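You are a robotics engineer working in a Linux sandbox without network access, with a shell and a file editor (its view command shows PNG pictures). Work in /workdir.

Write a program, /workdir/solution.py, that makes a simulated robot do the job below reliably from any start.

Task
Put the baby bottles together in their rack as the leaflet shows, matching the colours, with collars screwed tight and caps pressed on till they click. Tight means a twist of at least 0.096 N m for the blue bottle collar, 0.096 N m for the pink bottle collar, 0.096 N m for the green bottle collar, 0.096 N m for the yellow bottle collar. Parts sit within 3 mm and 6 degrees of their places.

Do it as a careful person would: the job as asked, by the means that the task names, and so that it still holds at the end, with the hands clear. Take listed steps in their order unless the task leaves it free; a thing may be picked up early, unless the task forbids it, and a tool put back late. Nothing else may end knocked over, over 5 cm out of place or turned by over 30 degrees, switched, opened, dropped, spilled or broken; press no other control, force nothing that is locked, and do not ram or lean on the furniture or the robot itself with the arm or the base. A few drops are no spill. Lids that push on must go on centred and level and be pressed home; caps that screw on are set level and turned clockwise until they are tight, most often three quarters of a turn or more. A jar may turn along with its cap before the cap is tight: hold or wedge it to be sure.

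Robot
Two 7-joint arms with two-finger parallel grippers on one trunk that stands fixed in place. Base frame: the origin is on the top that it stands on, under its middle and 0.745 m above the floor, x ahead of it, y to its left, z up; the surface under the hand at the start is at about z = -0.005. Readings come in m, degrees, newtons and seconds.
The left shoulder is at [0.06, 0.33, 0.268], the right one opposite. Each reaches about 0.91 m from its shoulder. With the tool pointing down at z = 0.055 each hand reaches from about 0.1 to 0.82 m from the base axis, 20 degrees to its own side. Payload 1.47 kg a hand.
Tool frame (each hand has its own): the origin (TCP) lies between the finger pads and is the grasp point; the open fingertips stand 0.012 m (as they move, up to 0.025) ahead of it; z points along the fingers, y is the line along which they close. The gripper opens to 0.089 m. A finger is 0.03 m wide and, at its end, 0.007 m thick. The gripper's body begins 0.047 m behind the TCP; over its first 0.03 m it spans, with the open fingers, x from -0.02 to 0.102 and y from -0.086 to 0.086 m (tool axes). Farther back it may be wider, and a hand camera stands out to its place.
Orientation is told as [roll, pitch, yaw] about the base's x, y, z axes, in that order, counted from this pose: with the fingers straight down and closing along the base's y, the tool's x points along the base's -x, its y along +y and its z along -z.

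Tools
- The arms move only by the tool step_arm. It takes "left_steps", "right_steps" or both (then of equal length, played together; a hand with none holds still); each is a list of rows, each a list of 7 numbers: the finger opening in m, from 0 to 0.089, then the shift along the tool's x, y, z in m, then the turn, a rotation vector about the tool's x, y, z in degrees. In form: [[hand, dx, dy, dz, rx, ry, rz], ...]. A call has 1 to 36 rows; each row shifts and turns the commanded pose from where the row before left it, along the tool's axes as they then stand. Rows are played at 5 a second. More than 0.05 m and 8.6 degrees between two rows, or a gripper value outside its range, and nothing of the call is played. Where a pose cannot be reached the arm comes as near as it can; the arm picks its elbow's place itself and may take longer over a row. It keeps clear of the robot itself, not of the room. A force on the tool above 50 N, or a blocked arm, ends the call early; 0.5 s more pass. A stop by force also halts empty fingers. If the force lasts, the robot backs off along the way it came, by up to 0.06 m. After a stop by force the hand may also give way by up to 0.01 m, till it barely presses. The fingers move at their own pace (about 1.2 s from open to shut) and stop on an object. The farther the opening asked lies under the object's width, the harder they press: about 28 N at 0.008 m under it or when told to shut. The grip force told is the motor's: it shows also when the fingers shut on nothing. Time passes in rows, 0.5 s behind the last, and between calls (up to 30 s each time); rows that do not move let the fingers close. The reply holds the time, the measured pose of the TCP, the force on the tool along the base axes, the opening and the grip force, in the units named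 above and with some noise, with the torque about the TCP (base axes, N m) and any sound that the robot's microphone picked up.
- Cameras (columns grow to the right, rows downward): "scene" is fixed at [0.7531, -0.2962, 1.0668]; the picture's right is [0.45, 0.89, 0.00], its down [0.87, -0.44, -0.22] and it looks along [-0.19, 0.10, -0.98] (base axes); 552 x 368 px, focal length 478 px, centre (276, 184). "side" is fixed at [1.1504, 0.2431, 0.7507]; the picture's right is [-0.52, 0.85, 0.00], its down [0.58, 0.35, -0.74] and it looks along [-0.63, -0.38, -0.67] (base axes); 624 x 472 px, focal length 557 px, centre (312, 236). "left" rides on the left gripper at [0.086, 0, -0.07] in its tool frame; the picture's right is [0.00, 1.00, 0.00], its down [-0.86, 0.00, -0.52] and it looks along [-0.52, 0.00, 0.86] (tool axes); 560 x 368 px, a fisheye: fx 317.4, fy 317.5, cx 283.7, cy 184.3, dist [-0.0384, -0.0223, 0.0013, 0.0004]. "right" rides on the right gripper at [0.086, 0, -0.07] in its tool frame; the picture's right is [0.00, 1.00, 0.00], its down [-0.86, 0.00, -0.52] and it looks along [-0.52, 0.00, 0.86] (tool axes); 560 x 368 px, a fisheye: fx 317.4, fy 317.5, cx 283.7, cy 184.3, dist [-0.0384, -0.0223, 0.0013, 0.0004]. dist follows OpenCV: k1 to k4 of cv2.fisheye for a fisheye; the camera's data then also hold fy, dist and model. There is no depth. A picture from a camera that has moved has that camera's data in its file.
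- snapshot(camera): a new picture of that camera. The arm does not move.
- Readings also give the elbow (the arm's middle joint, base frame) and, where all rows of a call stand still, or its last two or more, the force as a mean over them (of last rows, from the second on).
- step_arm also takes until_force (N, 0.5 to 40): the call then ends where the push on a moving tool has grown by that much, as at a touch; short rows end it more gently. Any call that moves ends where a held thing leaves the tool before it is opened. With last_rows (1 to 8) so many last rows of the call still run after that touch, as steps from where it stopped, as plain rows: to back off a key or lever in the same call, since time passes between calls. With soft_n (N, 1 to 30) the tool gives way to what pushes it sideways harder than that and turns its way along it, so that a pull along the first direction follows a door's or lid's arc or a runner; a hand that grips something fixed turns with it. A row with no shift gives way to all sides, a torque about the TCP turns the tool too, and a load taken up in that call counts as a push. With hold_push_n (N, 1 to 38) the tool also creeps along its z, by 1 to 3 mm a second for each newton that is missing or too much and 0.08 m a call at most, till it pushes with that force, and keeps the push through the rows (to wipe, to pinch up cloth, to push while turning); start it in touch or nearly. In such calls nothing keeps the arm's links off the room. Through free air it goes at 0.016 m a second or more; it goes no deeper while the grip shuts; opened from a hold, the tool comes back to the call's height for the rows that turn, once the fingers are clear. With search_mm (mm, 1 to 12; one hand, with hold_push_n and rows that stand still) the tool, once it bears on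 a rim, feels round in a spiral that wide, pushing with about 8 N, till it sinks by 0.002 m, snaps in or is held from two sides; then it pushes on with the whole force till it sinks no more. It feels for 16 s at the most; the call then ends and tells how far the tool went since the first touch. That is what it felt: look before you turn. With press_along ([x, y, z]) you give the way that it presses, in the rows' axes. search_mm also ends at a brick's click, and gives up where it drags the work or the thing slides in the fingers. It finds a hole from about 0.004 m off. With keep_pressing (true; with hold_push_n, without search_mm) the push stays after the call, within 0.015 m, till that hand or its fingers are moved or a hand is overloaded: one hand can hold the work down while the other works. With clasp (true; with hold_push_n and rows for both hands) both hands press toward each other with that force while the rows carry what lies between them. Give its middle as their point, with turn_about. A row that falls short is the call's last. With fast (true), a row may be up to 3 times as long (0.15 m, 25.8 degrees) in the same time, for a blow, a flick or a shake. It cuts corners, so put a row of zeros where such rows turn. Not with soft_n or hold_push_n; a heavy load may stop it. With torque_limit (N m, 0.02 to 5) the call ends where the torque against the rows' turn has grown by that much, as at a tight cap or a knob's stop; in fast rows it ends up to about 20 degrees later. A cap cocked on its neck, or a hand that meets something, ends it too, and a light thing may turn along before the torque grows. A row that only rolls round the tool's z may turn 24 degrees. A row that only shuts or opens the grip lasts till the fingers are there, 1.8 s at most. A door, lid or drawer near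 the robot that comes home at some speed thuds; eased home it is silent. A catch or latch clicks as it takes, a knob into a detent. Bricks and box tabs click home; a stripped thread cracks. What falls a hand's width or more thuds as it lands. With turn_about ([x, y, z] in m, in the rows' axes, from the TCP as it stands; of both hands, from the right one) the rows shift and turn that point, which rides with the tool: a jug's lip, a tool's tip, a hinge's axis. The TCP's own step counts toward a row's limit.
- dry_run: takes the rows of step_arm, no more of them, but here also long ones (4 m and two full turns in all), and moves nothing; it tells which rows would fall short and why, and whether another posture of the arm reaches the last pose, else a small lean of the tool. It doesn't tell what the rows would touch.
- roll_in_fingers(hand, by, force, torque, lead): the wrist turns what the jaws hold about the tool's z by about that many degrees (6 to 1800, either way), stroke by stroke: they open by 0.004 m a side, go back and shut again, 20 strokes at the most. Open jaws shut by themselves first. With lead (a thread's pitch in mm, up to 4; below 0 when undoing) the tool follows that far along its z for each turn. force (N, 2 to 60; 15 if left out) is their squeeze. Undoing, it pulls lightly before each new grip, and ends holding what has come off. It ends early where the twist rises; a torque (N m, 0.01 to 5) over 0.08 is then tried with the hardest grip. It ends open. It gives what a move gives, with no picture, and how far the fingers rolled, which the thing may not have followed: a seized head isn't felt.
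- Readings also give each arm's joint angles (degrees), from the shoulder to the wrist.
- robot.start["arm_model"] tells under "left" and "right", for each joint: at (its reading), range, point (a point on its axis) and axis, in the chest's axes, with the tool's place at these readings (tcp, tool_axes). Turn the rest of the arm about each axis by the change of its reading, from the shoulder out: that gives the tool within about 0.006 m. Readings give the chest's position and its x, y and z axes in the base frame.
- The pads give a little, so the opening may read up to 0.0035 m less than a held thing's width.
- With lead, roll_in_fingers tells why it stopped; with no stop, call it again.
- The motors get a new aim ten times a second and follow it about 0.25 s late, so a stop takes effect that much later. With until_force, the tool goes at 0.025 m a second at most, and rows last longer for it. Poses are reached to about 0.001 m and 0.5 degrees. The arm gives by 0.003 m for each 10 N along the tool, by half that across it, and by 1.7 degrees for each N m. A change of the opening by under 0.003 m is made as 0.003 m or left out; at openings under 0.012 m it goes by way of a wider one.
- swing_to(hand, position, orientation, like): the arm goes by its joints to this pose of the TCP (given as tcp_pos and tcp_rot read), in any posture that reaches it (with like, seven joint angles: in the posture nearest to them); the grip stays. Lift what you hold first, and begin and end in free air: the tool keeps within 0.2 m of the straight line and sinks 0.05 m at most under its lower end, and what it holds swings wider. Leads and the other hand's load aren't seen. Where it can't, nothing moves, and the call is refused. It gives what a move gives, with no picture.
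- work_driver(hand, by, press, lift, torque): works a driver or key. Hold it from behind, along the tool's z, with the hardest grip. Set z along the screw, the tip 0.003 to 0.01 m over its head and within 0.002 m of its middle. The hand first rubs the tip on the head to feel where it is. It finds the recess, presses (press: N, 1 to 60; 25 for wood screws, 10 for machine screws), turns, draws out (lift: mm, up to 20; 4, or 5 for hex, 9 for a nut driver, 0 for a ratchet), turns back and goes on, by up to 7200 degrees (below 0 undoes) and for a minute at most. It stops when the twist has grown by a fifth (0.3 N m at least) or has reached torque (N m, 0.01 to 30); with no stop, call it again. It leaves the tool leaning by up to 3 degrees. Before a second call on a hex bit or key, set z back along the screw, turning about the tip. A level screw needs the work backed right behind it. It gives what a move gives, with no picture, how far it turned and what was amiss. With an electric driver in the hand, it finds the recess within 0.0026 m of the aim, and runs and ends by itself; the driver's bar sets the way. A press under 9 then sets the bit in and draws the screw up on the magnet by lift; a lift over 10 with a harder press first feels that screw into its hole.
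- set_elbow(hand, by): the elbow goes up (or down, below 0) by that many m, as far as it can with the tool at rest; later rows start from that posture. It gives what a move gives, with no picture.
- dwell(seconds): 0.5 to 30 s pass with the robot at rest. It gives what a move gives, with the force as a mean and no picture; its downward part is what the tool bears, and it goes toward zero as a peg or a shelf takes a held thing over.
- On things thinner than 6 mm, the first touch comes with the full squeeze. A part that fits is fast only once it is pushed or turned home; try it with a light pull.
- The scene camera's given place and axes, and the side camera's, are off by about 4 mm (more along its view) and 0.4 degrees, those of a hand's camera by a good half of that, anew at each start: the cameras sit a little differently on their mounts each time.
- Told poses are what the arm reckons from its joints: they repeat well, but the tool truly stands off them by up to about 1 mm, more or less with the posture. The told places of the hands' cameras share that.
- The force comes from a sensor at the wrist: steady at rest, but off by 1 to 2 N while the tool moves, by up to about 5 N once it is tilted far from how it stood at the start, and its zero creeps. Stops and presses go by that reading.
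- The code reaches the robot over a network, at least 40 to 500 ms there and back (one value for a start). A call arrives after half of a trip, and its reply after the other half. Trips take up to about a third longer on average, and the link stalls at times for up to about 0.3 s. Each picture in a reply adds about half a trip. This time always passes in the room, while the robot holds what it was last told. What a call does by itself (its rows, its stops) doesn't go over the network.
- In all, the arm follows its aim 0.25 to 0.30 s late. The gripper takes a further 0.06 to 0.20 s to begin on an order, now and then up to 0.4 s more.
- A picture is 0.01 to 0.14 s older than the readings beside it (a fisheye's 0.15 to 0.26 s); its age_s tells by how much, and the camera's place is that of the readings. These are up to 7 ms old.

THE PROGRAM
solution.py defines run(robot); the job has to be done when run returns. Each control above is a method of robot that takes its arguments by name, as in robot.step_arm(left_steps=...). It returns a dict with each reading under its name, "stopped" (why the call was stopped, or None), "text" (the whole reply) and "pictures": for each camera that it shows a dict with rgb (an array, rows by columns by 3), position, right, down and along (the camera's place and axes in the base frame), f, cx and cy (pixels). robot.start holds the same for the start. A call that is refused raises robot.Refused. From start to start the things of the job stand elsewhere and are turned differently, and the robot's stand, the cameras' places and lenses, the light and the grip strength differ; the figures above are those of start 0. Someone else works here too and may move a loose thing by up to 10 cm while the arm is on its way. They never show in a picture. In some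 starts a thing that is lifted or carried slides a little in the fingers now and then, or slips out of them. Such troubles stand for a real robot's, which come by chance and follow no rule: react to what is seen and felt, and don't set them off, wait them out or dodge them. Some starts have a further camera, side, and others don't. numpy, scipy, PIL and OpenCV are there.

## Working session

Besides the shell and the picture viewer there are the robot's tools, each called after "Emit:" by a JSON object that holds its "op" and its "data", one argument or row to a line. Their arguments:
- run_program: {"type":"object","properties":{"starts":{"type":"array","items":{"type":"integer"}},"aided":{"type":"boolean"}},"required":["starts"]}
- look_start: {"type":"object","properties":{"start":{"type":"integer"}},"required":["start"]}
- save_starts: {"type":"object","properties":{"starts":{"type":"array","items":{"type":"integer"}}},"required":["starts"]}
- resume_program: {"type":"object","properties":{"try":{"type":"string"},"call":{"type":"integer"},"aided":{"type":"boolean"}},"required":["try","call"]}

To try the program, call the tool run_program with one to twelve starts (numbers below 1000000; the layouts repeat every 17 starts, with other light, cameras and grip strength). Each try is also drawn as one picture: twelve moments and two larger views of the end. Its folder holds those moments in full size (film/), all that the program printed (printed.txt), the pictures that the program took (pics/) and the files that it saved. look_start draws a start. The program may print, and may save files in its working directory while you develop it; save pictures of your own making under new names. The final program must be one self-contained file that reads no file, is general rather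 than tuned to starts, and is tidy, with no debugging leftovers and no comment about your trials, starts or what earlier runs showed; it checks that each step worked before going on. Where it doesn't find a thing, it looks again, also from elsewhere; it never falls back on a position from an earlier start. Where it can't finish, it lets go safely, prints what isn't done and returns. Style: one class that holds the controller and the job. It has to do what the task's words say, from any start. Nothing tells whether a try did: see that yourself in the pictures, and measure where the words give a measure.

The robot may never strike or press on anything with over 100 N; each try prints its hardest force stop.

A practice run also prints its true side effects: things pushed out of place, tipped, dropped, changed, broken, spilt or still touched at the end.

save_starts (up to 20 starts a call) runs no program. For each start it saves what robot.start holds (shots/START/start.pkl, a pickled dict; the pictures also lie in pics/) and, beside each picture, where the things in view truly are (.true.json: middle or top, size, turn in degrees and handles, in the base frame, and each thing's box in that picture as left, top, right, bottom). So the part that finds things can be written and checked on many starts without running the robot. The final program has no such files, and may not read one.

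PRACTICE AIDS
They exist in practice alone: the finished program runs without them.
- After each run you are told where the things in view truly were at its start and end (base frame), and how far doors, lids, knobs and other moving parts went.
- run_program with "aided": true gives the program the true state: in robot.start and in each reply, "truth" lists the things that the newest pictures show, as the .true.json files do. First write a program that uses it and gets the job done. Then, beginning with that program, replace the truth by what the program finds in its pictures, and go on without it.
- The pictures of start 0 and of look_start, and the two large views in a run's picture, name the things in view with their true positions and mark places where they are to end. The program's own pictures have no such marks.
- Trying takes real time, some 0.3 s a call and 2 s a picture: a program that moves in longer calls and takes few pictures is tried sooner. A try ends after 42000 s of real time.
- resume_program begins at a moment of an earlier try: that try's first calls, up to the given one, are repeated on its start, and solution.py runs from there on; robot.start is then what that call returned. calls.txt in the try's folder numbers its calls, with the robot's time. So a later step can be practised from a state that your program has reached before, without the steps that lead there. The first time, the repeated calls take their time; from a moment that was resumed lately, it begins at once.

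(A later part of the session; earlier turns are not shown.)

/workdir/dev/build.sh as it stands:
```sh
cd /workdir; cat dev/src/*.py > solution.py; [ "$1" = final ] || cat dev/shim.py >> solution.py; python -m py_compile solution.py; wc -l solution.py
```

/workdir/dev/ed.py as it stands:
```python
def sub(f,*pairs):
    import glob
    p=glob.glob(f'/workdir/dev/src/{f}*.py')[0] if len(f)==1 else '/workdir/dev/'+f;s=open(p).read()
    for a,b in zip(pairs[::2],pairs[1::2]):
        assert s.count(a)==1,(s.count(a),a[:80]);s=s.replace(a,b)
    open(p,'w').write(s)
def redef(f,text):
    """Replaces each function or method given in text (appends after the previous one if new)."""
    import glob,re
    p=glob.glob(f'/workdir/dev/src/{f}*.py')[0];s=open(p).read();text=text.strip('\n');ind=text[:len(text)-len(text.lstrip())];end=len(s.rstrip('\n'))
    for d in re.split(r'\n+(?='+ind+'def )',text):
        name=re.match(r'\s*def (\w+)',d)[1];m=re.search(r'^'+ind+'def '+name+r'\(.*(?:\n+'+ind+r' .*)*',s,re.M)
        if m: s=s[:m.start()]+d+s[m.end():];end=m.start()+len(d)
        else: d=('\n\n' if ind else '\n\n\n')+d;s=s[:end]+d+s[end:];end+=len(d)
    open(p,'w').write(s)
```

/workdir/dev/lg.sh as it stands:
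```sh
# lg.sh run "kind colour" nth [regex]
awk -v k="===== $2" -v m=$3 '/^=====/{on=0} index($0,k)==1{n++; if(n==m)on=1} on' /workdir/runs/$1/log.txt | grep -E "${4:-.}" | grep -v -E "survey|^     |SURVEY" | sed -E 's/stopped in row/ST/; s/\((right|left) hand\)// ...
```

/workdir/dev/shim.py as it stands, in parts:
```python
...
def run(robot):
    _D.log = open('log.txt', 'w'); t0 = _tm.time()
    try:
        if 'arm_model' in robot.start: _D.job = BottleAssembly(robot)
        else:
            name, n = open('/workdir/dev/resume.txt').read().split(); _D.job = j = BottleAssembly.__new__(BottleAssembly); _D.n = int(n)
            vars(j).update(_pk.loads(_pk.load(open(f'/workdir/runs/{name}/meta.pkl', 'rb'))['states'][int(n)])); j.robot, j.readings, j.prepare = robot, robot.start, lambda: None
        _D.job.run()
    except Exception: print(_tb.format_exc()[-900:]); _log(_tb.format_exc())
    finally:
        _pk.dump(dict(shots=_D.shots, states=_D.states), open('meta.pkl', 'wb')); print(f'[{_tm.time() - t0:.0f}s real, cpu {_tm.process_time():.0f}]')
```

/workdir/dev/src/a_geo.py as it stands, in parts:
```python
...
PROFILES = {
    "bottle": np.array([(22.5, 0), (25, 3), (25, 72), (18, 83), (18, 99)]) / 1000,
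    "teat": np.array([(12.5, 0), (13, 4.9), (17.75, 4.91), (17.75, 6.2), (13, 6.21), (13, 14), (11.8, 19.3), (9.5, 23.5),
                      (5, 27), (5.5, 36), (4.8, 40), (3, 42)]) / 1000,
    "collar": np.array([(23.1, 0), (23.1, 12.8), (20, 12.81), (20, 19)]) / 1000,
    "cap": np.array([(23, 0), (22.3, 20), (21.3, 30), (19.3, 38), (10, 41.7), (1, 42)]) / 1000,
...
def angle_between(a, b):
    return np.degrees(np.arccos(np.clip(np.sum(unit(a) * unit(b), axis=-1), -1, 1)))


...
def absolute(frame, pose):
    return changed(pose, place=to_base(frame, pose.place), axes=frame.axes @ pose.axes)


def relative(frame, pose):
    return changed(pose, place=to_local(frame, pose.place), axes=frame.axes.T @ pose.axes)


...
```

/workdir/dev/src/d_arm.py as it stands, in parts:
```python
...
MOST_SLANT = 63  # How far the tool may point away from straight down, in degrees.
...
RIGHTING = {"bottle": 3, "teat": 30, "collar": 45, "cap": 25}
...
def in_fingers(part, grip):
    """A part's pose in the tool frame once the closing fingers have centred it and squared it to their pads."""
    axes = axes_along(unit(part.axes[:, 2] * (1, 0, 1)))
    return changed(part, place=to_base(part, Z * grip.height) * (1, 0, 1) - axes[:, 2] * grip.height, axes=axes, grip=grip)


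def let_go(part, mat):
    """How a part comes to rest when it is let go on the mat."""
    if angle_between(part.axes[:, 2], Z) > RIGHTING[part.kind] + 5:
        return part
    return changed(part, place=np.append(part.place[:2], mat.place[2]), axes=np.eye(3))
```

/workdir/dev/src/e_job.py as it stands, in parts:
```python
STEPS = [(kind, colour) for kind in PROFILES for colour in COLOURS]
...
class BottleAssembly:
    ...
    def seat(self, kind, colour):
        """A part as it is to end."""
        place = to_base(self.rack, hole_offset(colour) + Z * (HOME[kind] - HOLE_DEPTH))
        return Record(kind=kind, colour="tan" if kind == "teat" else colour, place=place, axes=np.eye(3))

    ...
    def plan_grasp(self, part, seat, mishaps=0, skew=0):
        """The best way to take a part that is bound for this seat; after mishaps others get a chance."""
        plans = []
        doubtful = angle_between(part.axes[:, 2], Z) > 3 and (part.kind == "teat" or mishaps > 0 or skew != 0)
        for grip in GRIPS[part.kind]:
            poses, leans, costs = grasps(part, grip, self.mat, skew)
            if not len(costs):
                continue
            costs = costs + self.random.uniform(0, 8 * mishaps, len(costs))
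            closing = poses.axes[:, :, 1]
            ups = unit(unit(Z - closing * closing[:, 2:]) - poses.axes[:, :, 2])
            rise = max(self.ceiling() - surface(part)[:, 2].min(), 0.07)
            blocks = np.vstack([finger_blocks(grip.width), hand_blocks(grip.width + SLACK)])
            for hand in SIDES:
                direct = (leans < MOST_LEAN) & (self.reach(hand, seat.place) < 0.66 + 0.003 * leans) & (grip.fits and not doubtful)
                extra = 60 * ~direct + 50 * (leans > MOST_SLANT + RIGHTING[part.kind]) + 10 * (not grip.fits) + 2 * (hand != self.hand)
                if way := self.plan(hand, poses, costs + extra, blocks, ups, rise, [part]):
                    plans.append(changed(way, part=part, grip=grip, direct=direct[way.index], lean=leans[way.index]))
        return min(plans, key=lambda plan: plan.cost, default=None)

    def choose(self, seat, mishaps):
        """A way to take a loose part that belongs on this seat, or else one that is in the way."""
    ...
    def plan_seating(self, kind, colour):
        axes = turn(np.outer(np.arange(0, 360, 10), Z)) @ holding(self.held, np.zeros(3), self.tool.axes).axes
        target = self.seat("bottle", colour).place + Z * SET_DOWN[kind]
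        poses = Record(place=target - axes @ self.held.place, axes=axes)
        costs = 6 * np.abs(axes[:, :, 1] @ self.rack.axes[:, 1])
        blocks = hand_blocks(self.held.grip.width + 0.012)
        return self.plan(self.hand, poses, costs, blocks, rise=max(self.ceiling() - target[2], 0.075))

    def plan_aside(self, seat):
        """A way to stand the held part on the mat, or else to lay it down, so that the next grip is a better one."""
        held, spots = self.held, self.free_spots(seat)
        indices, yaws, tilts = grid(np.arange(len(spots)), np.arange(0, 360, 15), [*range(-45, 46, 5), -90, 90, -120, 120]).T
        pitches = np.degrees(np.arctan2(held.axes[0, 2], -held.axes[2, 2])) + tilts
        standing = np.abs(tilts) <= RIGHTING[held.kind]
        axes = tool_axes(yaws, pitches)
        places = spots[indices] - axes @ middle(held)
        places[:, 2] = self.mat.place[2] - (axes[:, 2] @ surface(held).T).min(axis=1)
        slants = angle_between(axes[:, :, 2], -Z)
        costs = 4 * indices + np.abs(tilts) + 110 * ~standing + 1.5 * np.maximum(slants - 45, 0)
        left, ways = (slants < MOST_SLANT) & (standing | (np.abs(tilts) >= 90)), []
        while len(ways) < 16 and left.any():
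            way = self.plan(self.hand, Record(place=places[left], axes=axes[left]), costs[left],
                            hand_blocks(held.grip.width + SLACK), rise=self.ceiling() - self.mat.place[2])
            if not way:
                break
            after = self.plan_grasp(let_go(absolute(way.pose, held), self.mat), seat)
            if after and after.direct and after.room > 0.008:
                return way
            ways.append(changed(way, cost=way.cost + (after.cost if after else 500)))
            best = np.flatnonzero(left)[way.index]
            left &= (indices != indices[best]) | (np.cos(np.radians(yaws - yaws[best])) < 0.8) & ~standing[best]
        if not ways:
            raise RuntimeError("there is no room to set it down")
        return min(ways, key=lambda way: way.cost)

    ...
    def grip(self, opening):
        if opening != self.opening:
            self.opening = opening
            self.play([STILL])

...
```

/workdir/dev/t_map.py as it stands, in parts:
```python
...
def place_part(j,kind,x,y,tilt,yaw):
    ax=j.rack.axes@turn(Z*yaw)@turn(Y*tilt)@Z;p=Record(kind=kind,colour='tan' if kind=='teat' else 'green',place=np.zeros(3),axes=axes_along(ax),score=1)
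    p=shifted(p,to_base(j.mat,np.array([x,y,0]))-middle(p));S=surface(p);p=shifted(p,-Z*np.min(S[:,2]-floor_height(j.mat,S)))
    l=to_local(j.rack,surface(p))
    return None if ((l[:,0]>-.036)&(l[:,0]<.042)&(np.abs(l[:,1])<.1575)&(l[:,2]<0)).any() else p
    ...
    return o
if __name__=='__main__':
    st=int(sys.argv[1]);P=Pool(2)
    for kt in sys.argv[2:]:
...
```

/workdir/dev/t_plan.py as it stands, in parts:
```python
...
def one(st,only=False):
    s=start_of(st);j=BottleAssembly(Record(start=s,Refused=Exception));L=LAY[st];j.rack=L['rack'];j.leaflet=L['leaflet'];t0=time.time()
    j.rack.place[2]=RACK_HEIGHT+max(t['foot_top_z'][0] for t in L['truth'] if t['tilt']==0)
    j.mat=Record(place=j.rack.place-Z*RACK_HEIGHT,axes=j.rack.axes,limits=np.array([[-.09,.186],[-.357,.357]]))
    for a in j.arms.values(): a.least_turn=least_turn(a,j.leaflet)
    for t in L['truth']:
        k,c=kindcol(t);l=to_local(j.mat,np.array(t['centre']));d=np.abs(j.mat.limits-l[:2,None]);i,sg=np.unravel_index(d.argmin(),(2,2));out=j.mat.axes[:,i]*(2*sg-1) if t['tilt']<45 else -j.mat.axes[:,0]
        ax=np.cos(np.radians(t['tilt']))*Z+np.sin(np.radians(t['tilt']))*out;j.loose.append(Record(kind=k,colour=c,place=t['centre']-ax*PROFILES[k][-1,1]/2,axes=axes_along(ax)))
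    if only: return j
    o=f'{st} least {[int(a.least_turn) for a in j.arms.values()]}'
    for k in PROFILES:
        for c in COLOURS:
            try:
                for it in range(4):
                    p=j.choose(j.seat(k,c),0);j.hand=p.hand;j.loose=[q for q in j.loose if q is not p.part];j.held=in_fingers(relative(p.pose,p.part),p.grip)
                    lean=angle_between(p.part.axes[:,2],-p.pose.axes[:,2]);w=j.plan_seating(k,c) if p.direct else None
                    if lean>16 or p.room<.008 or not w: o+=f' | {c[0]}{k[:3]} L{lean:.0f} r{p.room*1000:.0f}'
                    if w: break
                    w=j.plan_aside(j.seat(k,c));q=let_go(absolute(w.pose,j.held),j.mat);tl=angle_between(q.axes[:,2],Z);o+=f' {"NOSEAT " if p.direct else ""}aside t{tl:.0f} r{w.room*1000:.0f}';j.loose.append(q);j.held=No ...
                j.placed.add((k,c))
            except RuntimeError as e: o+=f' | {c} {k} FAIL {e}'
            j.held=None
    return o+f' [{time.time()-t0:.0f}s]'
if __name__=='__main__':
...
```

```bash
cd /workdir && export OMP_NUM_THREADS=1 OPENBLAS_NUM_THREADS=1 && cat > dev/t_flip.py <<'E'
exec(open('dev/t_map.py').read().split("if __name__=='__main__':\n    st")[0])
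def seq(a):
    st,kind,tilt,x,y,yaw=a;j=one(st,True);done=STEPS[:STEPS.index((kind,'green'))];j.placed=set(done);t0=time.time()
    p=place_part(j,kind,x,y,tilt,yaw);K=list(PROFILES)
    j.loose=[q for q in j.loose if K.index(q.kind)>K.index(kind) and np.linalg.norm(q.place-p.place)>.06]+[p];o=str(a);k,c=kind,'green'
    try:
        for it in range(7):
            p=j.choose(j.seat(k,c),0);j.hand=p.hand;j.loose=[q for q in j.loose if q is not p.part];j.held=in_fingers(relative(p.pose,p.part),p.grip)
            w=j.plan_seating(k,c) if p.direct else None;o+=f' | {p.part.kind} L{p.lean:.0f} r{p.room*1000:.0f}'
            if w: o+=' OK';break
            w=j.plan_aside(j.seat(k,c));q=let_go(absolute(w.pose,j.held),j.mat);o+=f' aside t{angle_between(absolute(w.pose,j.held).axes[:,2],Z):.0f} r{w.room*1000:.0f}';j.loose.append(q);j.held=None
    except RuntimeError as e: o+=f' FAIL {e}'
    return o+f' [{time.time()-t0:.0f}s]'
if __name__=='__main__':
    A=[(8,k,t,x,y,yaw) for k,t in (('cap',180),('collar',180),('collar',90),('bottle',180),('cap',95)) for x,y,yaw in ((.1,.25,30),(.15,-.05,200))]
    for o in Pool(2).imap(seq,A): print(o,flush=True)
E
timeout 570 python dev/t_flip.py
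```

```text
(8, 'cap', 180, 0.1, 0.25, 30) | cap L135 r18 aside t120 r18 | cap L75 r18 aside t90 r18 | cap L30 r18 OK [8s]
(8, 'cap', 180, 0.15, -0.05, 200) | cap L135 r18 aside t120 r18 | cap L75 r18 aside t90 r18 | cap L30 r18 OK [8s]
(8, 'collar', 180, 0.1, 0.25, 30) | collar L135 r18 aside t120 r18 | collar L75 r17 aside t35 r18 | collar L0 r18 OK [6s]
(8, 'collar', 180, 0.15, -0.05, 200) | collar L135 r18 aside t120 r18 | collar L75 r18 aside t35 r16 | collar L0 r18 OK [9s]
(8, 'collar', 90, 0.1, 0.25, 30) | collar L60 r18 aside t15 r18 | collar L0 r18 OK [1s]
(8, 'collar', 90, 0.15, -0.05, 200) | collar L60 r15 aside t20 r12 | collar L0 r18 OK [2s]
(8, 'bottle', 180, 0.1, 0.25, 30) | bottle L135 r18 aside t90 r14 | bottle L30 r18 OK [3s]
(8, 'bottle', 180, 0.15, -0.05, 200) | bottle L135 r14 aside t120 r18 | bottle L60 r18 aside t90 r18 | bottle L30 r9 OK [19s]
(8, 'cap', 95, 0.1, 0.25, 30) | cap L60 r18 aside t15 r18 | cap L0 r18 OK [2s]
(8, 'cap', 95, 0.15, -0.05, 200) | cap L68 r13 aside t90 r18 | cap L30 r18 OK [2s]
```

```bash
cd /workdir && export OMP_NUM_THREADS=1 OPENBLAS_NUM_THREADS=1 && cat > dev/b.py <<'E'
exec(open('dev/ed.py').read())
sub('e','np.abs(tilts) + 110 * ~standing','np.abs(tilts) * np.where(standing, 1, 5)',
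'''extra = 60 * ~direct + 50 * (leans > MOST_SLANT + RIGHTING[part.kind]) + 10 * (not grip.fits) + 2 * (hand != self.hand)''',
'''extra = 60 * ~direct + 10 * (not grip.fits) + 2 * (hand != self.hand)''',
'''            costs = costs + self.random.uniform(0, 8 * mishaps, len(costs))
''','''            costs += (leans - 40) * (leans > MOST_SLANT + RIGHTING[part.kind]) + self.random.uniform(0, 8 * mishaps, len(costs))
''')
sub('shim.py','lambda: None','j.survey')
E
python dev/b.py; sed -i "s/('cap',95))/('cap',95),('bottle',90),('teat',111))/" dev/t_flip.py; timeout 280 python dev/t_flip.py; timeout 290 python dev/t_plan.py
```

```text
(8, 'cap', 180, 0.1, 0.25, 30) | cap L120 r18 aside t90 r18 | cap L30 r18 OK [2s]
(8, 'cap', 180, 0.15, -0.05, 200) | cap L120 r18 aside t90 r18 | cap L30 r18 OK [2s]
(8, 'collar', 180, 0.1, 0.25, 30) | collar L120 r18 aside t90 r18 | collar L30 r18 OK [2s]
(8, 'collar', 180, 0.15, -0.05, 200) | collar L120 r18 aside t90 r18 | collar L30 r18 OK [3s]
(8, 'collar', 90, 0.1, 0.25, 30) | collar L60 r18 aside t15 r18 | collar L0 r18 OK [1s]
(8, 'collar', 90, 0.15, -0.05, 200) | collar L60 r15 aside t20 r12 | collar L0 r18 OK [2s]
(8, 'bottle', 180, 0.1, 0.25, 30) | bottle L120 r17 aside t90 r18 | bottle L30 r17 OK [5s]
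(8, 'bottle', 180, 0.15, -0.05, 200) | bottle L120 r13 aside t90 r18 | bottle L30 r17 OK [5s]
(8, 'cap', 95, 0.1, 0.25, 30) | cap L60 r18 aside t15 r18 | cap L0 r18 OK [2s]
(8, 'cap', 95, 0.15, -0.05, 200) | cap L68 r13 aside t90 r18 | cap L30 r18 OK [2s]
(8, 'bottle', 90, 0.1, 0.25, 30) | cap L0 r6 aside t0 r18 | bottle L60 r18 aside t0 r18 | bottle L0 r18 OK [9s]
(8, 'bottle', 90, 0.15, -0.05, 200) | bottle L60 r12 aside t90 r18 | bottle L30 r9 OK [2s]
(8, 'teat', 111, 0.1, 0.25, 30) | teat L75 r18 aside t30 r18 | teat L0 r18 OK [2s]
(8, 'teat', 111, 0.15, -0.05, 200) | teat L75 r14 aside t90 r18 | teat L45 r13 aside t10 r15 | teat L0 r18 OK [11s]
0 least [-90, -90] | ycol L23 r18 [15s]
1 least [-90, 2] | btea L8 r8 [18s]
2 least [-90, -90] | pcol L0 r6 [20s]
3 least [16, -90] | ycol L15 r7 | gcap L22 r18 [24s]
4 least [-90, -90] | pbot L90 r18 aside t90 r7 | pbot L30 r14 | ybot L52 r13 aside t90 r18 | ybot L30 r18 | btea L0 r16 aside t0 r18 [30s]
5 least [-90, -90] | btea L7 r18 aside t0 r18 [15s]
6 least [-38, -90] | bbot L75 r18 aside t90 r18 | bbot L30 r9 | ybot L67 r18 aside t90 r14 | ybot L30 r5 | ytea L0 r18 aside t0 r18 [33s]
7 least [-90, 16] | pbot L75 r10 aside t90 r13 | pbot L52 r14 aside t0 r14 | btea L0 r8 | ptea L30 r18 [33s]
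8 least [-90, -90] | btea L0 r18 aside t0 r18 [14s]
9 least [-90, -90] | btea L0 r18 aside t0 r18 [14s]
10 least [-90, -90] | ycol L22 r10 [16s]
11 least [-23, 2] [19s]
12 least [-90, -90] | bcap L22 r18 [15s]
13 least [-90, -90] | ptea L38 r18 aside t0 r18 [14s]
14 least [-90, -90] | gbot L82 r15 aside t90 r18 | gbot L30 r18 | ptea L0 r7 [24s]
15 least [-90, 5] | btea L0 r5 | ytea L0 r18 aside t0 r18 | pcol L22 r12 | bcap L8 r8 [16s]
16 least [5, -90] | gtea L30 r18 aside t0 r18 [16s]
```

```bash
cd /workdir && mv dev/drop.txt dev/drop_off.txt; sh dev/build.sh; ls runs/021_start32 runs/019_start11; df -h . | tail -1; du -sh runs
```

```text
1461 solution.py
runs/019_start11:
calls.txt
film
film.png
log.txt
meta.pkl
pics
printed.txt
solution.py

runs/021_start32:
calls.txt
film
film.png
log.txt
meta.pkl
pics
printed.txt
solution.py
/dev/vda        252G  4.0G   78G   5% /
2.5G	runs
```

Emit:
{"op": "run_program", "data": {
  "starts": [102,103,104,105,106,107,108,109]
}}

```text
start 102: the program ran to its end; ended at 2033 s after 1030 calls; force stops 0; side effects: none; picture: runs/022_start102/film.png
truly, at the start (base frame, m): blue baby bottle middle [0.398, -0.36, 0.057], turned -20.0 degrees; bottle teat middle [0.649, -0.471, 0.019], turned -109.0 degrees; pink baby bottle middle [0.729, 0.12, 0.057], turned 67.0 degrees; bottle teat middle [0.624, -0.151, 0.028], turned -141.0 degrees; green baby bottle middle [0.61, 0.101, 0.057], turned 37.0 degrees; bottle teat middle [0.634, -0.075, 0.028], turned -163.0 degrees; yellow baby bottle middle [0.707, -0.321, 0.048], turned -22.0 degrees; bottle teat middle [0.718, -0.241, 0.019], turned 175.0 degrees; blue bottle collar middle [0.679, -0.008, 0.017], turned 168.0 degrees; blue bottle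 cap middle [0.391, -0.465, 0.026], turned -25.0 degrees; pink bottle collar middle [0.398, -0.201, 0.017], turned -152.0 degrees; pink bottle cap middle [0.389, 0.225, 0.019], turned 108.0 degrees; green bottle collar middle [0.573, -0.246, 0.017], turned -99.0 degrees; green bottle cap middle [0.563, -0.476, 0.028], turned -19.0 degrees; yellow bottle collar middle [0.781, -0.02, 0.008], turned -142.0 degrees; yellow bottle cap middle [0.749, -0.102, 0.019], turned 97.0 degrees
truly, at the end (base frame, m): blue baby bottle middle [0.483, -0.226, 0.062], turned 22.0 degrees; bottle teat middle [0.483, -0.226, 0.128], turned -47.0 degrees; pink baby bottle middle [0.502, -0.15, 0.062], turned -66.0 degrees; bottle teat middle [0.522, -0.075, 0.128], turned -148.0 degrees; green baby bottle middle [0.522, -0.075, 0.062], turned -119.0 degrees; bottle teat middle [0.54, 0.001, 0.128], turned 97.0 degrees; yellow baby bottle middle [0.54, 0.001, 0.062], turned -100.0 degrees; bottle teat middle [0.502, -0.151, 0.128], turned -157.0 degrees; blue bottle collar middle [0.483, -0.226, 0.11], turned -180.0 degrees; blue bottle cap middle [0.483, -0.226, 0.135], turned 100.0 degrees; pink bottle collar middle [0.502, -0.15, 0.11], turned -65.0 degrees; pink bottle cap middle [0.502, -0.15, 0.135], turned -51.0 degrees; green bottle collar middle [0.522, -0.075, 0.11], turned -83.0 degrees; green bottle cap middle [0.522, -0.075, 0.135], turned 70.0 degrees; yellow bottle collar middle [0.54, 0.001, 0.11], turned -7.0 degrees; yellow bottle cap middle [0.54, 0.001, 0.135], turned 145.0 degrees
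!! 130.8 put_in.travel.swing ['heard: thud', 'stopped (right hand): the held thing left the tool; the commanded pose is now the measured one']
bottle for the blue place: it slipped out of the fingers.
!! 1330.4 put_in.travel.swing ['heard: thud', 'stopped (right hand): the held thing left the tool; the commanded pose is now the measured one']
cap for the blue place: it slipped out of the fingers.
cap for the blue place: it slipped out of the fingers.
All four bottles are put together.
[2460s real, cpu 278]

start 103: the program ran to its end; ended at 1270 s after 752 calls; force stops 0; side effects: none; picture: runs/022_start103/film.png
truly, at the start (base frame, m): blue baby bottle middle [0.501, -0.407, 0.058], turned -129.0 degrees; bottle teat middle [0.639, -0.433, 0.02], turned -25.0 degrees; pink baby bottle middle [0.448, 0.224, 0.058], turned 87.0 degrees; bottle teat middle [0.552, -0.147, 0.029], turned -135.0 degrees; green baby bottle middle [0.382, -0.051, 0.058], turned -131.0 degrees; bottle teat middle [0.567, -0.019, 0.029], turned 2.0 degrees; yellow baby bottle middle [0.354, -0.334, 0.058], turned -136.0 degrees; bottle teat middle [0.617, 0.118, 0.029], turned 109.0 degrees; blue bottle collar middle [0.575, 0.042, 0.018], turned -26.0 degrees; blue bottle cap middle [0.349, -0.235, 0.029], turned -69.0 degrees; pink bottle collar middle [0.563, -0.323, 0.018], turned -80.0 degrees; pink bottle cap middle [0.669, -0.139, 0.025], turned 6.0 degrees; green bottle collar middle [0.57, -0.081, 0.018], turned -95.0 degrees; green bottle cap middle [0.676, -0.223, 0.02], turned -105.0 degrees; yellow bottle collar middle [0.61, 0.284, 0.014], turned 93.0 degrees; yellow bottle cap middle [0.696, 0.042, 0.025], turned 132.0 degrees
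truly, at the end (base frame, m): blue baby bottle middle [0.452, -0.186, 0.063], turned -90.0 degrees; bottle teat middle [0.451, -0.186, 0.129], turned 13.0 degrees; pink baby bottle middle [0.464, -0.109, 0.063], turned -139.0 degrees; bottle teat middle [0.464, -0.108, 0.129], turned 171.0 degrees; green baby bottle middle [0.476, -0.032, 0.063], turned 13.0 degrees; bottle teat middle [0.475, -0.032, 0.129], turned -128.0 degrees; yellow baby bottle middle [0.488, 0.044, 0.063], turned -141.0 degrees; bottle teat middle [0.488, 0.044, 0.129], turned -45.0 degrees; blue bottle collar middle [0.452, -0.186, 0.111], turned -176.0 degrees; blue bottle cap middle [0.452, -0.186, 0.136], turned 21.0 degrees; pink bottle collar middle [0.464, -0.109, 0.111], turned -142.0 degrees; pink bottle cap middle [0.464, -0.109, 0.136], turned 93.0 degrees; green bottle collar middle [0.476, -0.032, 0.111], turned 159.0 degrees; green bottle cap middle [0.476, -0.032, 0.136], turned -26.0 degrees; yellow bottle collar middle [0.488, 0.044, 0.111], turned -158.0 degrees; yellow bottle cap middle [0.488, 0.044, 0.136], turned 42.0 degrees
All four bottles are put together.
[1609s real, cpu 65]

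start 104: the program ran to its end; ended at 1369 s after 807 calls; force stops 0; side effects: none; picture: runs/022_start104/film.png
truly, at the start (base frame, m): blue baby bottle middle [0.533, -0.166, 0.055], turned -91.0 degrees; bottle teat middle [0.664, 0.156, 0.018], turned -108.0 degrees; pink baby bottle middle [0.341, 0.24, 0.055], turned -171.0 degrees; bottle teat middle [0.531, 0.086, 0.027], turned -103.0 degrees; green baby bottle middle [0.544, 0.31, 0.055], turned 72.0 degrees; bottle teat middle [0.585, 0.1, 0.027], turned 97.0 degrees; yellow baby bottle middle [0.675, -0.224, 0.055], turned 119.0 degrees; bottle teat middle [0.391, 0.364, 0.027], turned -76.0 degrees; blue bottle collar middle [0.538, 0.221, 0.015], turned 20.0 degrees; blue bottle cap middle [0.652, -0.317, 0.022], turned 18.0 degrees; pink bottle collar middle [0.383, -0.041, 0.015], turned 161.0 degrees; pink bottle cap middle [0.522, 0.392, 0.027], turned -172.0 degrees; green bottle collar middle [0.565, -0.065, 0.015], turned -131.0 degrees; green bottle cap middle [0.406, -0.288, 0.027], turned 108.0 degrees; yellow bottle collar middle [0.583, 0.423, 0.013], turned -87.0 degrees; yellow bottle cap middle [0.652, 0.259, 0.018], turned -55.0 degrees
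truly, at the end (base frame, m): blue baby bottle middle [0.471, -0.072, 0.06], turned -161.0 degrees; bottle teat middle [0.452, 0.082, 0.127], turned -28.0 degrees; pink baby bottle middle [0.461, 0.003, 0.06], turned -82.0 degrees; bottle teat middle [0.471, -0.072, 0.127], turned -162.0 degrees; green baby bottle middle [0.453, 0.081, 0.06], turned 152.0 degrees; bottle teat middle [0.461, 0.003, 0.127], turned -65.0 degrees; yellow baby bottle middle [0.443, 0.158, 0.06], turned 53.0 degrees; bottle teat middle [0.443, 0.158, 0.127], turned 49.0 degrees; blue bottle collar middle [0.471, -0.072, 0.108], turned 179.0 degrees; blue bottle cap middle [0.471, -0.072, 0.133], turned -162.0 degrees; pink bottle collar middle [0.461, 0.003, 0.108], turned 86.0 degrees; pink bottle cap middle [0.461, 0.003, 0.133], turned 98.0 degrees; green bottle collar middle [0.453, 0.081, 0.108], turned -24.0 degrees; green bottle cap middle [0.453, 0.081, 0.133], turned -153.0 degrees; yellow bottle collar middle [0.443, 0.158, 0.108], turned -92.0 degrees; yellow bottle cap middle [0.443, 0.158, 0.133], turned -125.0 degrees
!! 916.1 put_in.travel.swing ['heard: thud', 'stopped (left hand): the held thing left the tool; the commanded pose is now the measured one']
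collar for the yellow place: it slipped out of the fingers.
All four bottles are put together.
[1769s real, cpu 76]

start 105: the program ran to its end; ended at 1593 s after 766 calls; force stops 0; side effects: none; picture: runs/022_start105/film.png
truly, at the start (base frame, m): blue baby bottle middle [0.576, -0.173, 0.049], turned -26.0 degrees; bottle teat middle [0.683, -0.075, 0.012], turned 100.0 degrees; pink baby bottle middle [0.449, 0.455, 0.049], turned -134.0 degrees; bottle teat middle [0.556, 0.075, 0.021], turned -43.0 degrees; green baby bottle middle [0.525, 0.33, 0.049], turned -90.0 degrees; bottle teat middle [0.529, 0.158, 0.021], turned 61.0 degrees; yellow baby bottle middle [0.499, -0.239, 0.049], turned 52.0 degrees; bottle teat middle [0.553, 0.469, 0.012], turned -19.0 degrees; blue bottle collar middle [0.449, 0.3, 0.009], turned -14.0 degrees; blue bottle cap middle [0.375, -0.133, 0.019], turned 128.0 degrees; pink bottle collar middle [0.668, -0.146, 0.009], turned 40.0 degrees; pink bottle cap middle [0.356, 0.461, 0.017], turned 21.0 degrees; green bottle collar middle [0.546, -0.01, 0.009], turned 108.0 degrees; green bottle cap middle [0.629, 0.098, 0.018], turned 18.0 degrees; yellow bottle collar middle [0.609, 0.186, 0.007], turned 41.0 degrees; yellow bottle cap middle [0.321, 0.194, 0.021], turned -44.0 degrees
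truly, at the end (base frame, m): blue baby bottle middle [0.456, -0.027, 0.054], turned -94.0 degrees; bottle teat middle [0.456, -0.028, 0.121], turned 18.0 degrees; pink baby bottle middle [0.438, 0.05, 0.054], turned -59.0 degrees; bottle teat middle [0.439, 0.05, 0.121], turned -174.0 degrees; green baby bottle middle [0.42, 0.127, 0.054], turned 154.0 degrees; bottle teat middle [0.421, 0.127, 0.121], turned 70.0 degrees; yellow baby bottle middle [0.405, 0.202, 0.054], turned 66.0 degrees; bottle teat middle [0.405, 0.203, 0.121], turned 147.0 degrees; blue bottle collar middle [0.456, -0.027, 0.103], turned 100.0 degrees; blue bottle cap middle [0.456, -0.027, 0.127], turned 40.0 degrees; pink bottle collar middle [0.438, 0.05, 0.103], turned -55.0 degrees; pink bottle cap middle [0.438, 0.05, 0.127], turned -147.0 degrees; green bottle collar middle [0.42, 0.127, 0.103], turned 163.0 degrees; green bottle cap middle [0.42, 0.127, 0.127], turned 108.0 degrees; yellow bottle collar middle [0.405, 0.202, 0.103], turned -100.0 degrees; yellow bottle cap middle [0.405, 0.202, 0.127], turned 16.0 degrees
All four bottles are put together.
[1984s real, cpu 69]

start 106: the program ran to its end; ended at 1673 s after 907 calls; force stops 0; side effects: none; picture: runs/022_start106/film.png
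truly, at the start (base frame, m): blue baby bottle middle [0.487, -0.223, 0.052], turned -135.0 degrees; bottle teat middle [0.665, -0.333, 0.018], turned -34.0 degrees; pink baby bottle middle [0.263, 0.359, 0.018], turned 92.0 degrees; bottle teat middle [0.606, 0.036, 0.024], turned -108.0 degrees; green baby bottle middle [0.445, 0.26, 0.052], turned 85.0 degrees; bottle teat middle [0.565, 0.096, 0.024], turned 15.0 degrees; yellow baby bottle middle [0.361, -0.205, 0.041], turned -11.0 degrees; bottle teat middle [0.588, 0.349, 0.024], turned -74.0 degrees; blue bottle collar middle [0.593, 0.194, 0.012], turned -2.0 degrees; blue bottle cap middle [0.727, -0.323, 0.015], turned -86.0 degrees; pink bottle collar middle [0.562, -0.181, 0.012], turned 97.0 degrees; pink bottle cap middle [0.688, 0.277, 0.015], turned 39.0 degrees; green bottle collar middle [0.629, -0.056, 0.012], turned 89.0 degrees; green bottle cap middle [0.73, -0.193, 0.015], turned -155.0 degrees; yellow bottle collar middle [0.354, 0.238, 0.01], turned -166.0 degrees; yellow bottle cap middle [0.68, 0.148, 0.015], turned 51.0 degrees
truly, at the end (base frame, m): blue baby bottle middle [0.495, -0.09, 0.057], turned 150.0 degrees; bottle teat middle [0.495, -0.089, 0.124], turned -13.0 degrees; pink baby bottle middle [0.486, -0.013, 0.057], turned 111.0 degrees; bottle teat middle [0.487, -0.013, 0.124], turned -113.0 degrees; green baby bottle middle [0.477, 0.066, 0.057], turned -146.0 degrees; bottle teat middle [0.477, 0.066, 0.124], turned -62.0 degrees; yellow baby bottle middle [0.468, 0.143, 0.057], turned -16.0 degrees; bottle teat middle [0.468, 0.144, 0.124], turned 102.0 degrees; blue bottle collar middle [0.495, -0.09, 0.105], turned 141.0 degrees; blue bottle cap middle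 [0.495, -0.09, 0.13], turned 4.0 degrees; pink bottle collar middle [0.486, -0.013, 0.105], turned 131.0 degrees; pink bottle cap middle [0.486, -0.013, 0.13], turned -40.0 degrees; green bottle collar middle [0.477, 0.066, 0.105], turned 13.0 degrees; green bottle cap middle [0.477, 0.066, 0.13], turned -74.0 degrees; yellow bottle collar middle [0.468, 0.143, 0.105], turned 8.0 degrees; yellow bottle cap middle [0.468, 0.143, 0.13], turned -19.0 degrees
All four bottles are put together.
[1970s real, cpu 108]

start 107: the program ran to its end; ended at 1691 s after 842 calls; force stops 0; side effects: none; picture: runs/022_start107/film.png
truly, at the start (base frame, m): blue baby bottle middle [0.445, -0.277, 0.056], turned -65.0 degrees; bottle teat middle [0.331, -0.306, 0.022], turned -82.0 degrees; pink baby bottle middle [0.527, 0.282, 0.056], turned 61.0 degrees; bottle teat middle [0.586, -0.102, 0.028], turned 126.0 degrees; green baby bottle middle [0.742, 0.11, 0.047], turned 179.0 degrees; bottle teat middle [0.645, -0.036, 0.028], turned 128.0 degrees; yellow baby bottle middle [0.426, -0.404, 0.056], turned -40.0 degrees; bottle teat middle [0.673, 0.091, 0.028], turned -13.0 degrees; blue bottle collar middle [0.591, 0.044, 0.016], turned -108.0 degrees; blue bottle cap middle [0.631, -0.376, 0.026], turned 84.0 degrees; pink bottle collar middle [0.515, -0.314, 0.016], turned 178.0 degrees; pink bottle cap middle [0.431, 0.22, 0.025], turned 180.0 degrees; green bottle collar middle [0.607, -0.237, 0.016], turned 111.0 degrees; green bottle cap middle [0.539, -0.453, 0.026], turned -85.0 degrees; yellow bottle collar middle [0.577, 0.167, 0.016], turned -67.0 degrees; yellow bottle cap middle [0.759, 0.18, 0.019], turned -10.0 degrees
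truly, at the end (base frame, m): blue baby bottle middle [0.466, -0.186, 0.061], turned -178.0 degrees; bottle teat middle [0.467, -0.185, 0.128], turned 150.0 degrees; pink baby bottle middle [0.479, -0.108, 0.061], turned 172.0 degrees; bottle teat middle [0.479, -0.109, 0.128], turned -178.0 degrees; green baby bottle middle [0.494, -0.031, 0.061], turned -50.0 degrees; bottle teat middle [0.493, -0.031, 0.128], turned -80.0 degrees; yellow baby bottle middle [0.507, 0.045, 0.061], turned -61.0 degrees; bottle teat middle [0.507, 0.044, 0.128], turned 166.0 degrees; blue bottle collar middle [0.466, -0.186, 0.11], turned -28.0 degrees; blue bottle cap middle [0.466, -0.186, 0.134], turned 175.0 degrees; pink bottle collar middle [0.479, -0.108, 0.11], turned 101.0 degrees; pink bottle cap middle [0.479, -0.108, 0.134], turned -77.0 degrees; green bottle collar middle [0.494, -0.031, 0.11], turned 37.0 degrees; green bottle cap middle [0.494, -0.031, 0.134], turned 95.0 degrees; yellow bottle collar middle [0.507, 0.045, 0.11], turned 114.0 degrees; yellow bottle cap middle [0.507, 0.045, 0.134], turned -90.0 degrees
teat for the pink place: it slipped out of the fingers.
All four bottles are put together.
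[2061s real, cpu 88]

start 108: the program ran to its end; ended at 1852 s after 1004 calls; force stops 0; side effects: none; picture: runs/022_start108/film.png
truly, at the start (base frame, m): blue baby bottle middle [0.352, -0.223, 0.017], turned -80.0 degrees; bottle teat middle [0.684, -0.147, 0.022], turned -7.0 degrees; pink baby bottle middle [0.409, 0.159, 0.051], turned 8.0 degrees; bottle teat middle [0.661, 0.038, 0.022], turned 92.0 degrees; green baby bottle middle [0.323, 0.335, 0.042], turned -94.0 degrees; bottle teat middle [0.591, 0.035, 0.022], turned -42.0 degrees; yellow baby bottle middle [0.372, -0.36, 0.017], turned 94.0 degrees; bottle teat middle [0.641, 0.429, 0.017], turned -44.0 degrees; blue bottle collar middle [0.634, 0.252, 0.011], turned 141.0 degrees; blue bottle cap middle [0.509, -0.325, 0.02], turned 88.0 degrees; pink bottle collar middle [0.496, -0.185, 0.011], turned -147.0 degrees; pink bottle cap middle [0.387, 0.259, 0.02], turned -117.0 degrees; green bottle collar middle [0.667, -0.078, 0.011], turned 72.0 degrees; green bottle cap middle [0.661, -0.29, 0.022], turned 174.0 degrees; yellow bottle collar middle [0.624, 0.333, 0.011], turned -108.0 degrees; yellow bottle cap middle [0.448, 0.383, 0.022], turned -172.0 degrees
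truly, at the end (base frame, m): blue baby bottle middle [0.511, -0.075, 0.056], turned -76.0 degrees; bottle teat middle [0.51, -0.074, 0.122], turned 30.0 degrees; pink baby bottle middle [0.506, 0.004, 0.056], turned -95.0 degrees; bottle teat middle [0.501, 0.081, 0.122], turned -116.0 degrees; green baby bottle middle [0.502, 0.081, 0.056], turned 37.0 degrees; bottle teat middle [0.506, 0.004, 0.122], turned -112.0 degrees; yellow baby bottle middle [0.497, 0.16, 0.056], turned 33.0 degrees; bottle teat middle [0.497, 0.159, 0.122], turned -10.0 degrees; blue bottle collar middle [0.511, -0.075, 0.104], turned 27.0 degrees; blue bottle cap middle [0.511, -0.075, 0.129], turned -93.0 degrees; pink bottle collar middle [0.506, 0.004, 0.104], turned 40.0 degrees; pink bottle cap middle [0.506, 0.004, 0.129], turned 153.0 degrees; green bottle collar middle [0.502, 0.081, 0.104], turned 8.0 degrees; green bottle cap middle [0.502, 0.081, 0.129], turned -96.0 degrees; yellow bottle collar middle [0.497, 0.16, 0.104], turned 18.0 degrees; yellow bottle cap middle [0.497, 0.16, 0.129], turned 100.0 degrees
bottle for the yellow place: it is no longer where it was.
bottle for the yellow place: it is not to be seen.
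All four bottles are put together.
[2313s real, cpu 229]

start 109: the program ran to its end; ended at 1746 s after 1032 calls; force stops 0; side effects: none; picture: runs/022_start109/film.png
truly, at the start (base frame, m): blue baby bottle middle [0.397, -0.157, 0.057], turned -73.0 degrees; bottle teat middle [0.708, -0.184, 0.02], turned -58.0 degrees; pink baby bottle middle [0.402, 0.19, 0.024], turned 78.0 degrees; bottle teat middle [0.619, -0.185, 0.029], turned 75.0 degrees; green baby bottle middle [0.601, 0.109, 0.057], turned 174.0 degrees; bottle teat middle [0.574, -0.126, 0.029], turned 78.0 degrees; yellow baby bottle middle [0.434, -0.42, 0.057], turned -22.0 degrees; bottle teat middle [0.78, 0.127, 0.02], turned 137.0 degrees; blue bottle collar middle [0.608, -0.04, 0.017], turned -101.0 degrees; blue bottle cap middle [0.343, -0.356, 0.029], turned 88.0 degrees; pink bottle collar middle [0.444, -0.336, 0.017], turned -30.0 degrees; pink bottle cap middle [0.677, 0.192, 0.029], turned -125.0 degrees; green bottle collar middle [0.55, -0.259, 0.017], turned -146.0 degrees; green bottle cap middle [0.507, -0.486, 0.029], turned -18.0 degrees; yellow bottle collar middle [0.568, 0.206, 0.017], turned 131.0 degrees; yellow bottle cap middle [0.748, -0.037, 0.02], turned -137.0 degrees
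truly, at the end (base frame, m): blue baby bottle middle [0.47, -0.224, 0.062], turned 173.0 degrees; bottle teat middle [0.49, -0.149, 0.129], turned -178.0 degrees; pink baby bottle middle [0.49, -0.149, 0.062], turned -77.0 degrees; bottle teat middle [0.47, -0.224, 0.129], turned -22.0 degrees; green baby bottle middle [0.509, -0.073, 0.062], turned 87.0 degrees; bottle teat middle [0.51, -0.072, 0.129], turned 143.0 degrees; yellow baby bottle middle [0.528, 0.002, 0.062], turned -119.0 degrees; bottle teat middle [0.528, 0.002, 0.129], turned 20.0 degrees; blue bottle collar middle [0.47, -0.224, 0.11], turned 178.0 degrees; blue bottle cap middle [0.47, -0.224, 0.135], turned 168.0 degrees; pink bottle collar middle [0.49, -0.149, 0.11], turned -27.0 degrees; pink bottle cap middle [0.49, -0.149, 0.135], turned 156.0 degrees; green bottle collar middle [0.509, -0.073, 0.11], turned -64.0 degrees; green bottle cap middle [0.509, -0.073, 0.135], turned 92.0 degrees; yellow bottle collar middle [0.528, 0.002, 0.11], turned -51.0 degrees; yellow bottle cap middle [0.528, 0.002, 0.135], turned 144.0 degrees
bottle for the yellow place: it is no longer where it was.
!! 1315.0 put_in.travel.swing ['heard: thud', 'stopped (left hand): the held thing left the tool; the commanded pose is now the measured one']
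collar for the yellow place: it slipped out of the fingers.
All four bottles are put together.
[2159s real, cpu 174]
```

View /workdir/runs/022_start102/film.png

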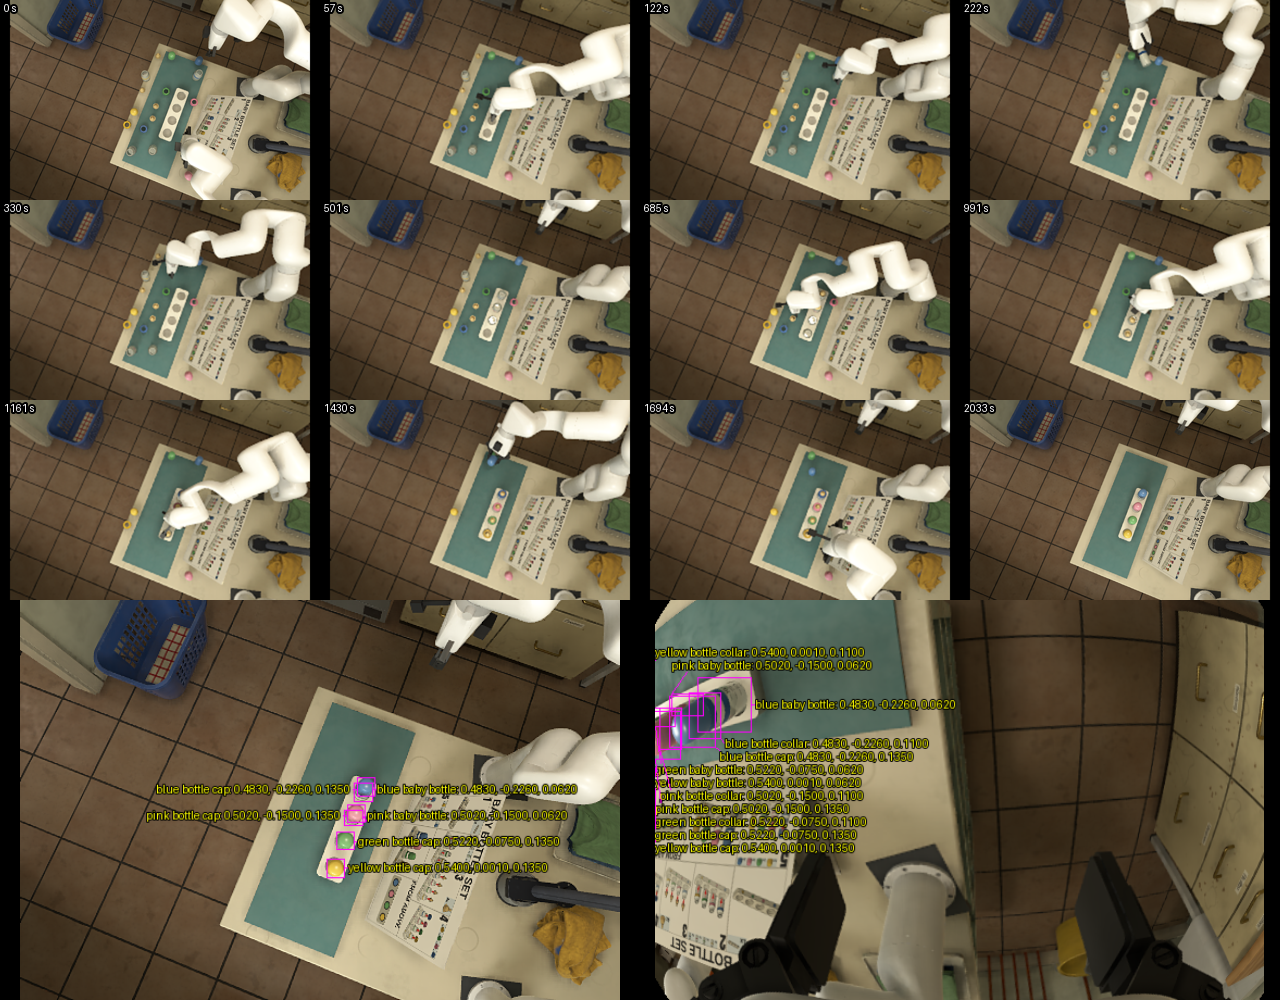

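```bash
cd /workdir && W=190 sh dev/lg.sh 022_start103 "collar pink" 1 "screw" | tail -22; W=190 sh dev/lg.sh 022_start103 "cap pink" 1 "press"
```

```text
418 screw.twist.push r [.462 -.1109 .1425] [0.1 -0.2 -7.2] F [-0.3 -0.4 7.8] Tz 0.0 w .04 24.4 
419 screw.twist r [.4628 -.1105 .1402] [-0.2 0.0 65.1] F [-0.4 -1.5 7.8] Tz 0.0 w .04 25.0 
420 screw.twist.ease.move r [.4619 -.111 .1405] [-0.2 0.0 64.5] F [1.3 -1.3 2.4] Tz -.03 w .04 24.7 
421 screw.twist.ease.move r [.4617 -.1111 .1405] [0.0 0.1 64.6] F [0.4 -0.8 0.5] Tz -.02 w .04 25.0 
422 screw.twist.grip_ring.grip r [.4617 -.1111 .1404] [0.0 0.1 64.6] F [0.0 -0.4 -0.1] Tz -.01 w .054 0.0 
423 screw.twist.grip_ring r [.4621 -.1116 .1447] [-0.3 -0.1 -6.8] F [0.4 -0.4 -0.2] Tz -.01 w .054 0.1 
424 screw.twist.grip_ring.approach.move r [.4618 -.1103 .1445] [0.2 0.0 -7.0] F [0.2 -0.3 0.2] Tz -.01 w .054 0.1 
425 screw.twist.grip_ring.approach.move r [.4623 -.1114 .1406] [0.2 0.0 -7.0] F [0.1 -0.2 -0.1] Tz 0.0 w .054 0.0 
426 screw.twist.grip_ring.grip r [.4623 -.1114 .1407] [0.2 0.0 -7.0] F [0.1 -0.3 0.4] Tz 0.0 w .0403 26.4 
427 screw.twist.push r [.4626 -.111 .1405] [0.1 -0.2 -7.0] F [0.2 -0.2 7.7] Tz -.01 w .0403 26.5 
428 screw.twist r [.463 -.1104 .1391] [-0.4 -0.3 65.4] F [1.5 0.1 8.4] Tz 0.1 w .0403 26.6 
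429 screw.twist.ease.move r [.4626 -.1106 .1393] [-0.3 -0.2 65.2] F [2.2 -0.4 2.4] Tz .02 w .0403 26.7 
430 screw.twist.ease.move r [.4614 -.1107 .1393] [0.0 0.0 65.3] F [0.7 -0.2 0.6] Tz .01 w .0403 26.6 
431 screw.tighten.twist.grip_ring.grip r [.4614 -.1107 .1392] [0.0 0.0 65.3] F [0.1 -0.3 0.1] Tz -.01 w .0543 0.1 
432 screw.tighten.twist.grip_ring r [.462 -.1114 .1436] [-0.2 -0.3 -120.8] F [0.3 -0.5 0.0] Tz -.01 w .0543 0.0 
433 screw.tighten.twist.grip_ring.approach.move r [.4618 -.1105 .1433] [0.0 0.4 -120.9] F [0.2 -0.2 0.3] Tz -.01 w .0543 0.2 
434 screw.tighten.twist.grip_ring.approach.move r [.462 -.1104 .139] [0.2 -0.1 -120.9] F [0.3 -0.3 0.1] Tz 0.0 w .0543 0.2 
435 screw.tighten.twist.grip_ring.grip r [.462 -.1104 .1391] [0.3 -0.1 -120.9] F [0.3 -0.2 0.0] Tz 0.0 w .04 24.1 
436 screw.tighten.twist.push r [.4621 -.1097 .1383] [0.5 0.8 -120.9] F [-3.2 -1.5 25.3] Tz 0.0 w .04 24.0 
437 screw.tighten.twist r [.4619 -.1105 .1385] [0.1 0.6 -122.9] F [-0.9 -0.9 1.9] Tz -.02 w .04 24.4 ST 3 : the torque grew by the amount asked
438 screw.grip r [.4619 -.1104 .1385] [0.1 0.5 -122.9] F [0.0 -0.3 0.1] Tz -.01 w .056 0.0 
439 screw.withdraw.move r [.4619 -.1107 .2078] [0.2 0.7 -122.9] F [0.1 -0.1 0.1] Tz -.01 w .056 0.0 
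660 press.move r [.4634 -.109 .2022] [0.1 0.0 90.9] F [0.2 -0.1 0.1] Tz -.01 w .058 0.0 
661 press.grip r [.4634 -.109 .2022] [0.1 0.0 90.9] F [-0.1 0.1 0.0] Tz -.01 w 0.0 17.4 
662 press.move r [.4637 -.1095 .1906] [0.1 0.0 90.9] F [-0.2 0.1 0.1] Tz -.01 w 0.0 17.5 
663 press.touch.move r [.4639 -.1096 .1821] [0.1 0.0 90.9] F [0.1 0.1 1.0] Tz -.01 w 0.0 22.3 ST 9 : F changed by as much as was asked
664 press.push r [.4644 -.1094 .1802] [-1.1 -0.4 90.9] F [-1.1 -0.6 25.0] Tz -.01 w 0.0 21.7 ['heard: snap']
665 press.ease.move r [.4638 -.1099 .1805] [-0.4 -0.5 90.9] F [0.2 -0.1 7.7] Tz -.01 w 0.0 21.7 
666 press.ease.move r [.4637 -.1096 .1807] [0.0 -0.4 90.9] F [0.4 -0.2 2.5] Tz -.01 w 0.0 21.5 
667 press.ease.move r [.4635 -.1094 .1819] [0.0 -0.4 90.9] F [0.3 -0.2 0.0] Tz -.01 w 0.0 17.2 
668 press.withdraw.move r [.4639 -.1094 .2084] [0.0 -0.4 90.9] F [0.2 0.1 0.2] Tz -.02 w 0.0 17.5 
```

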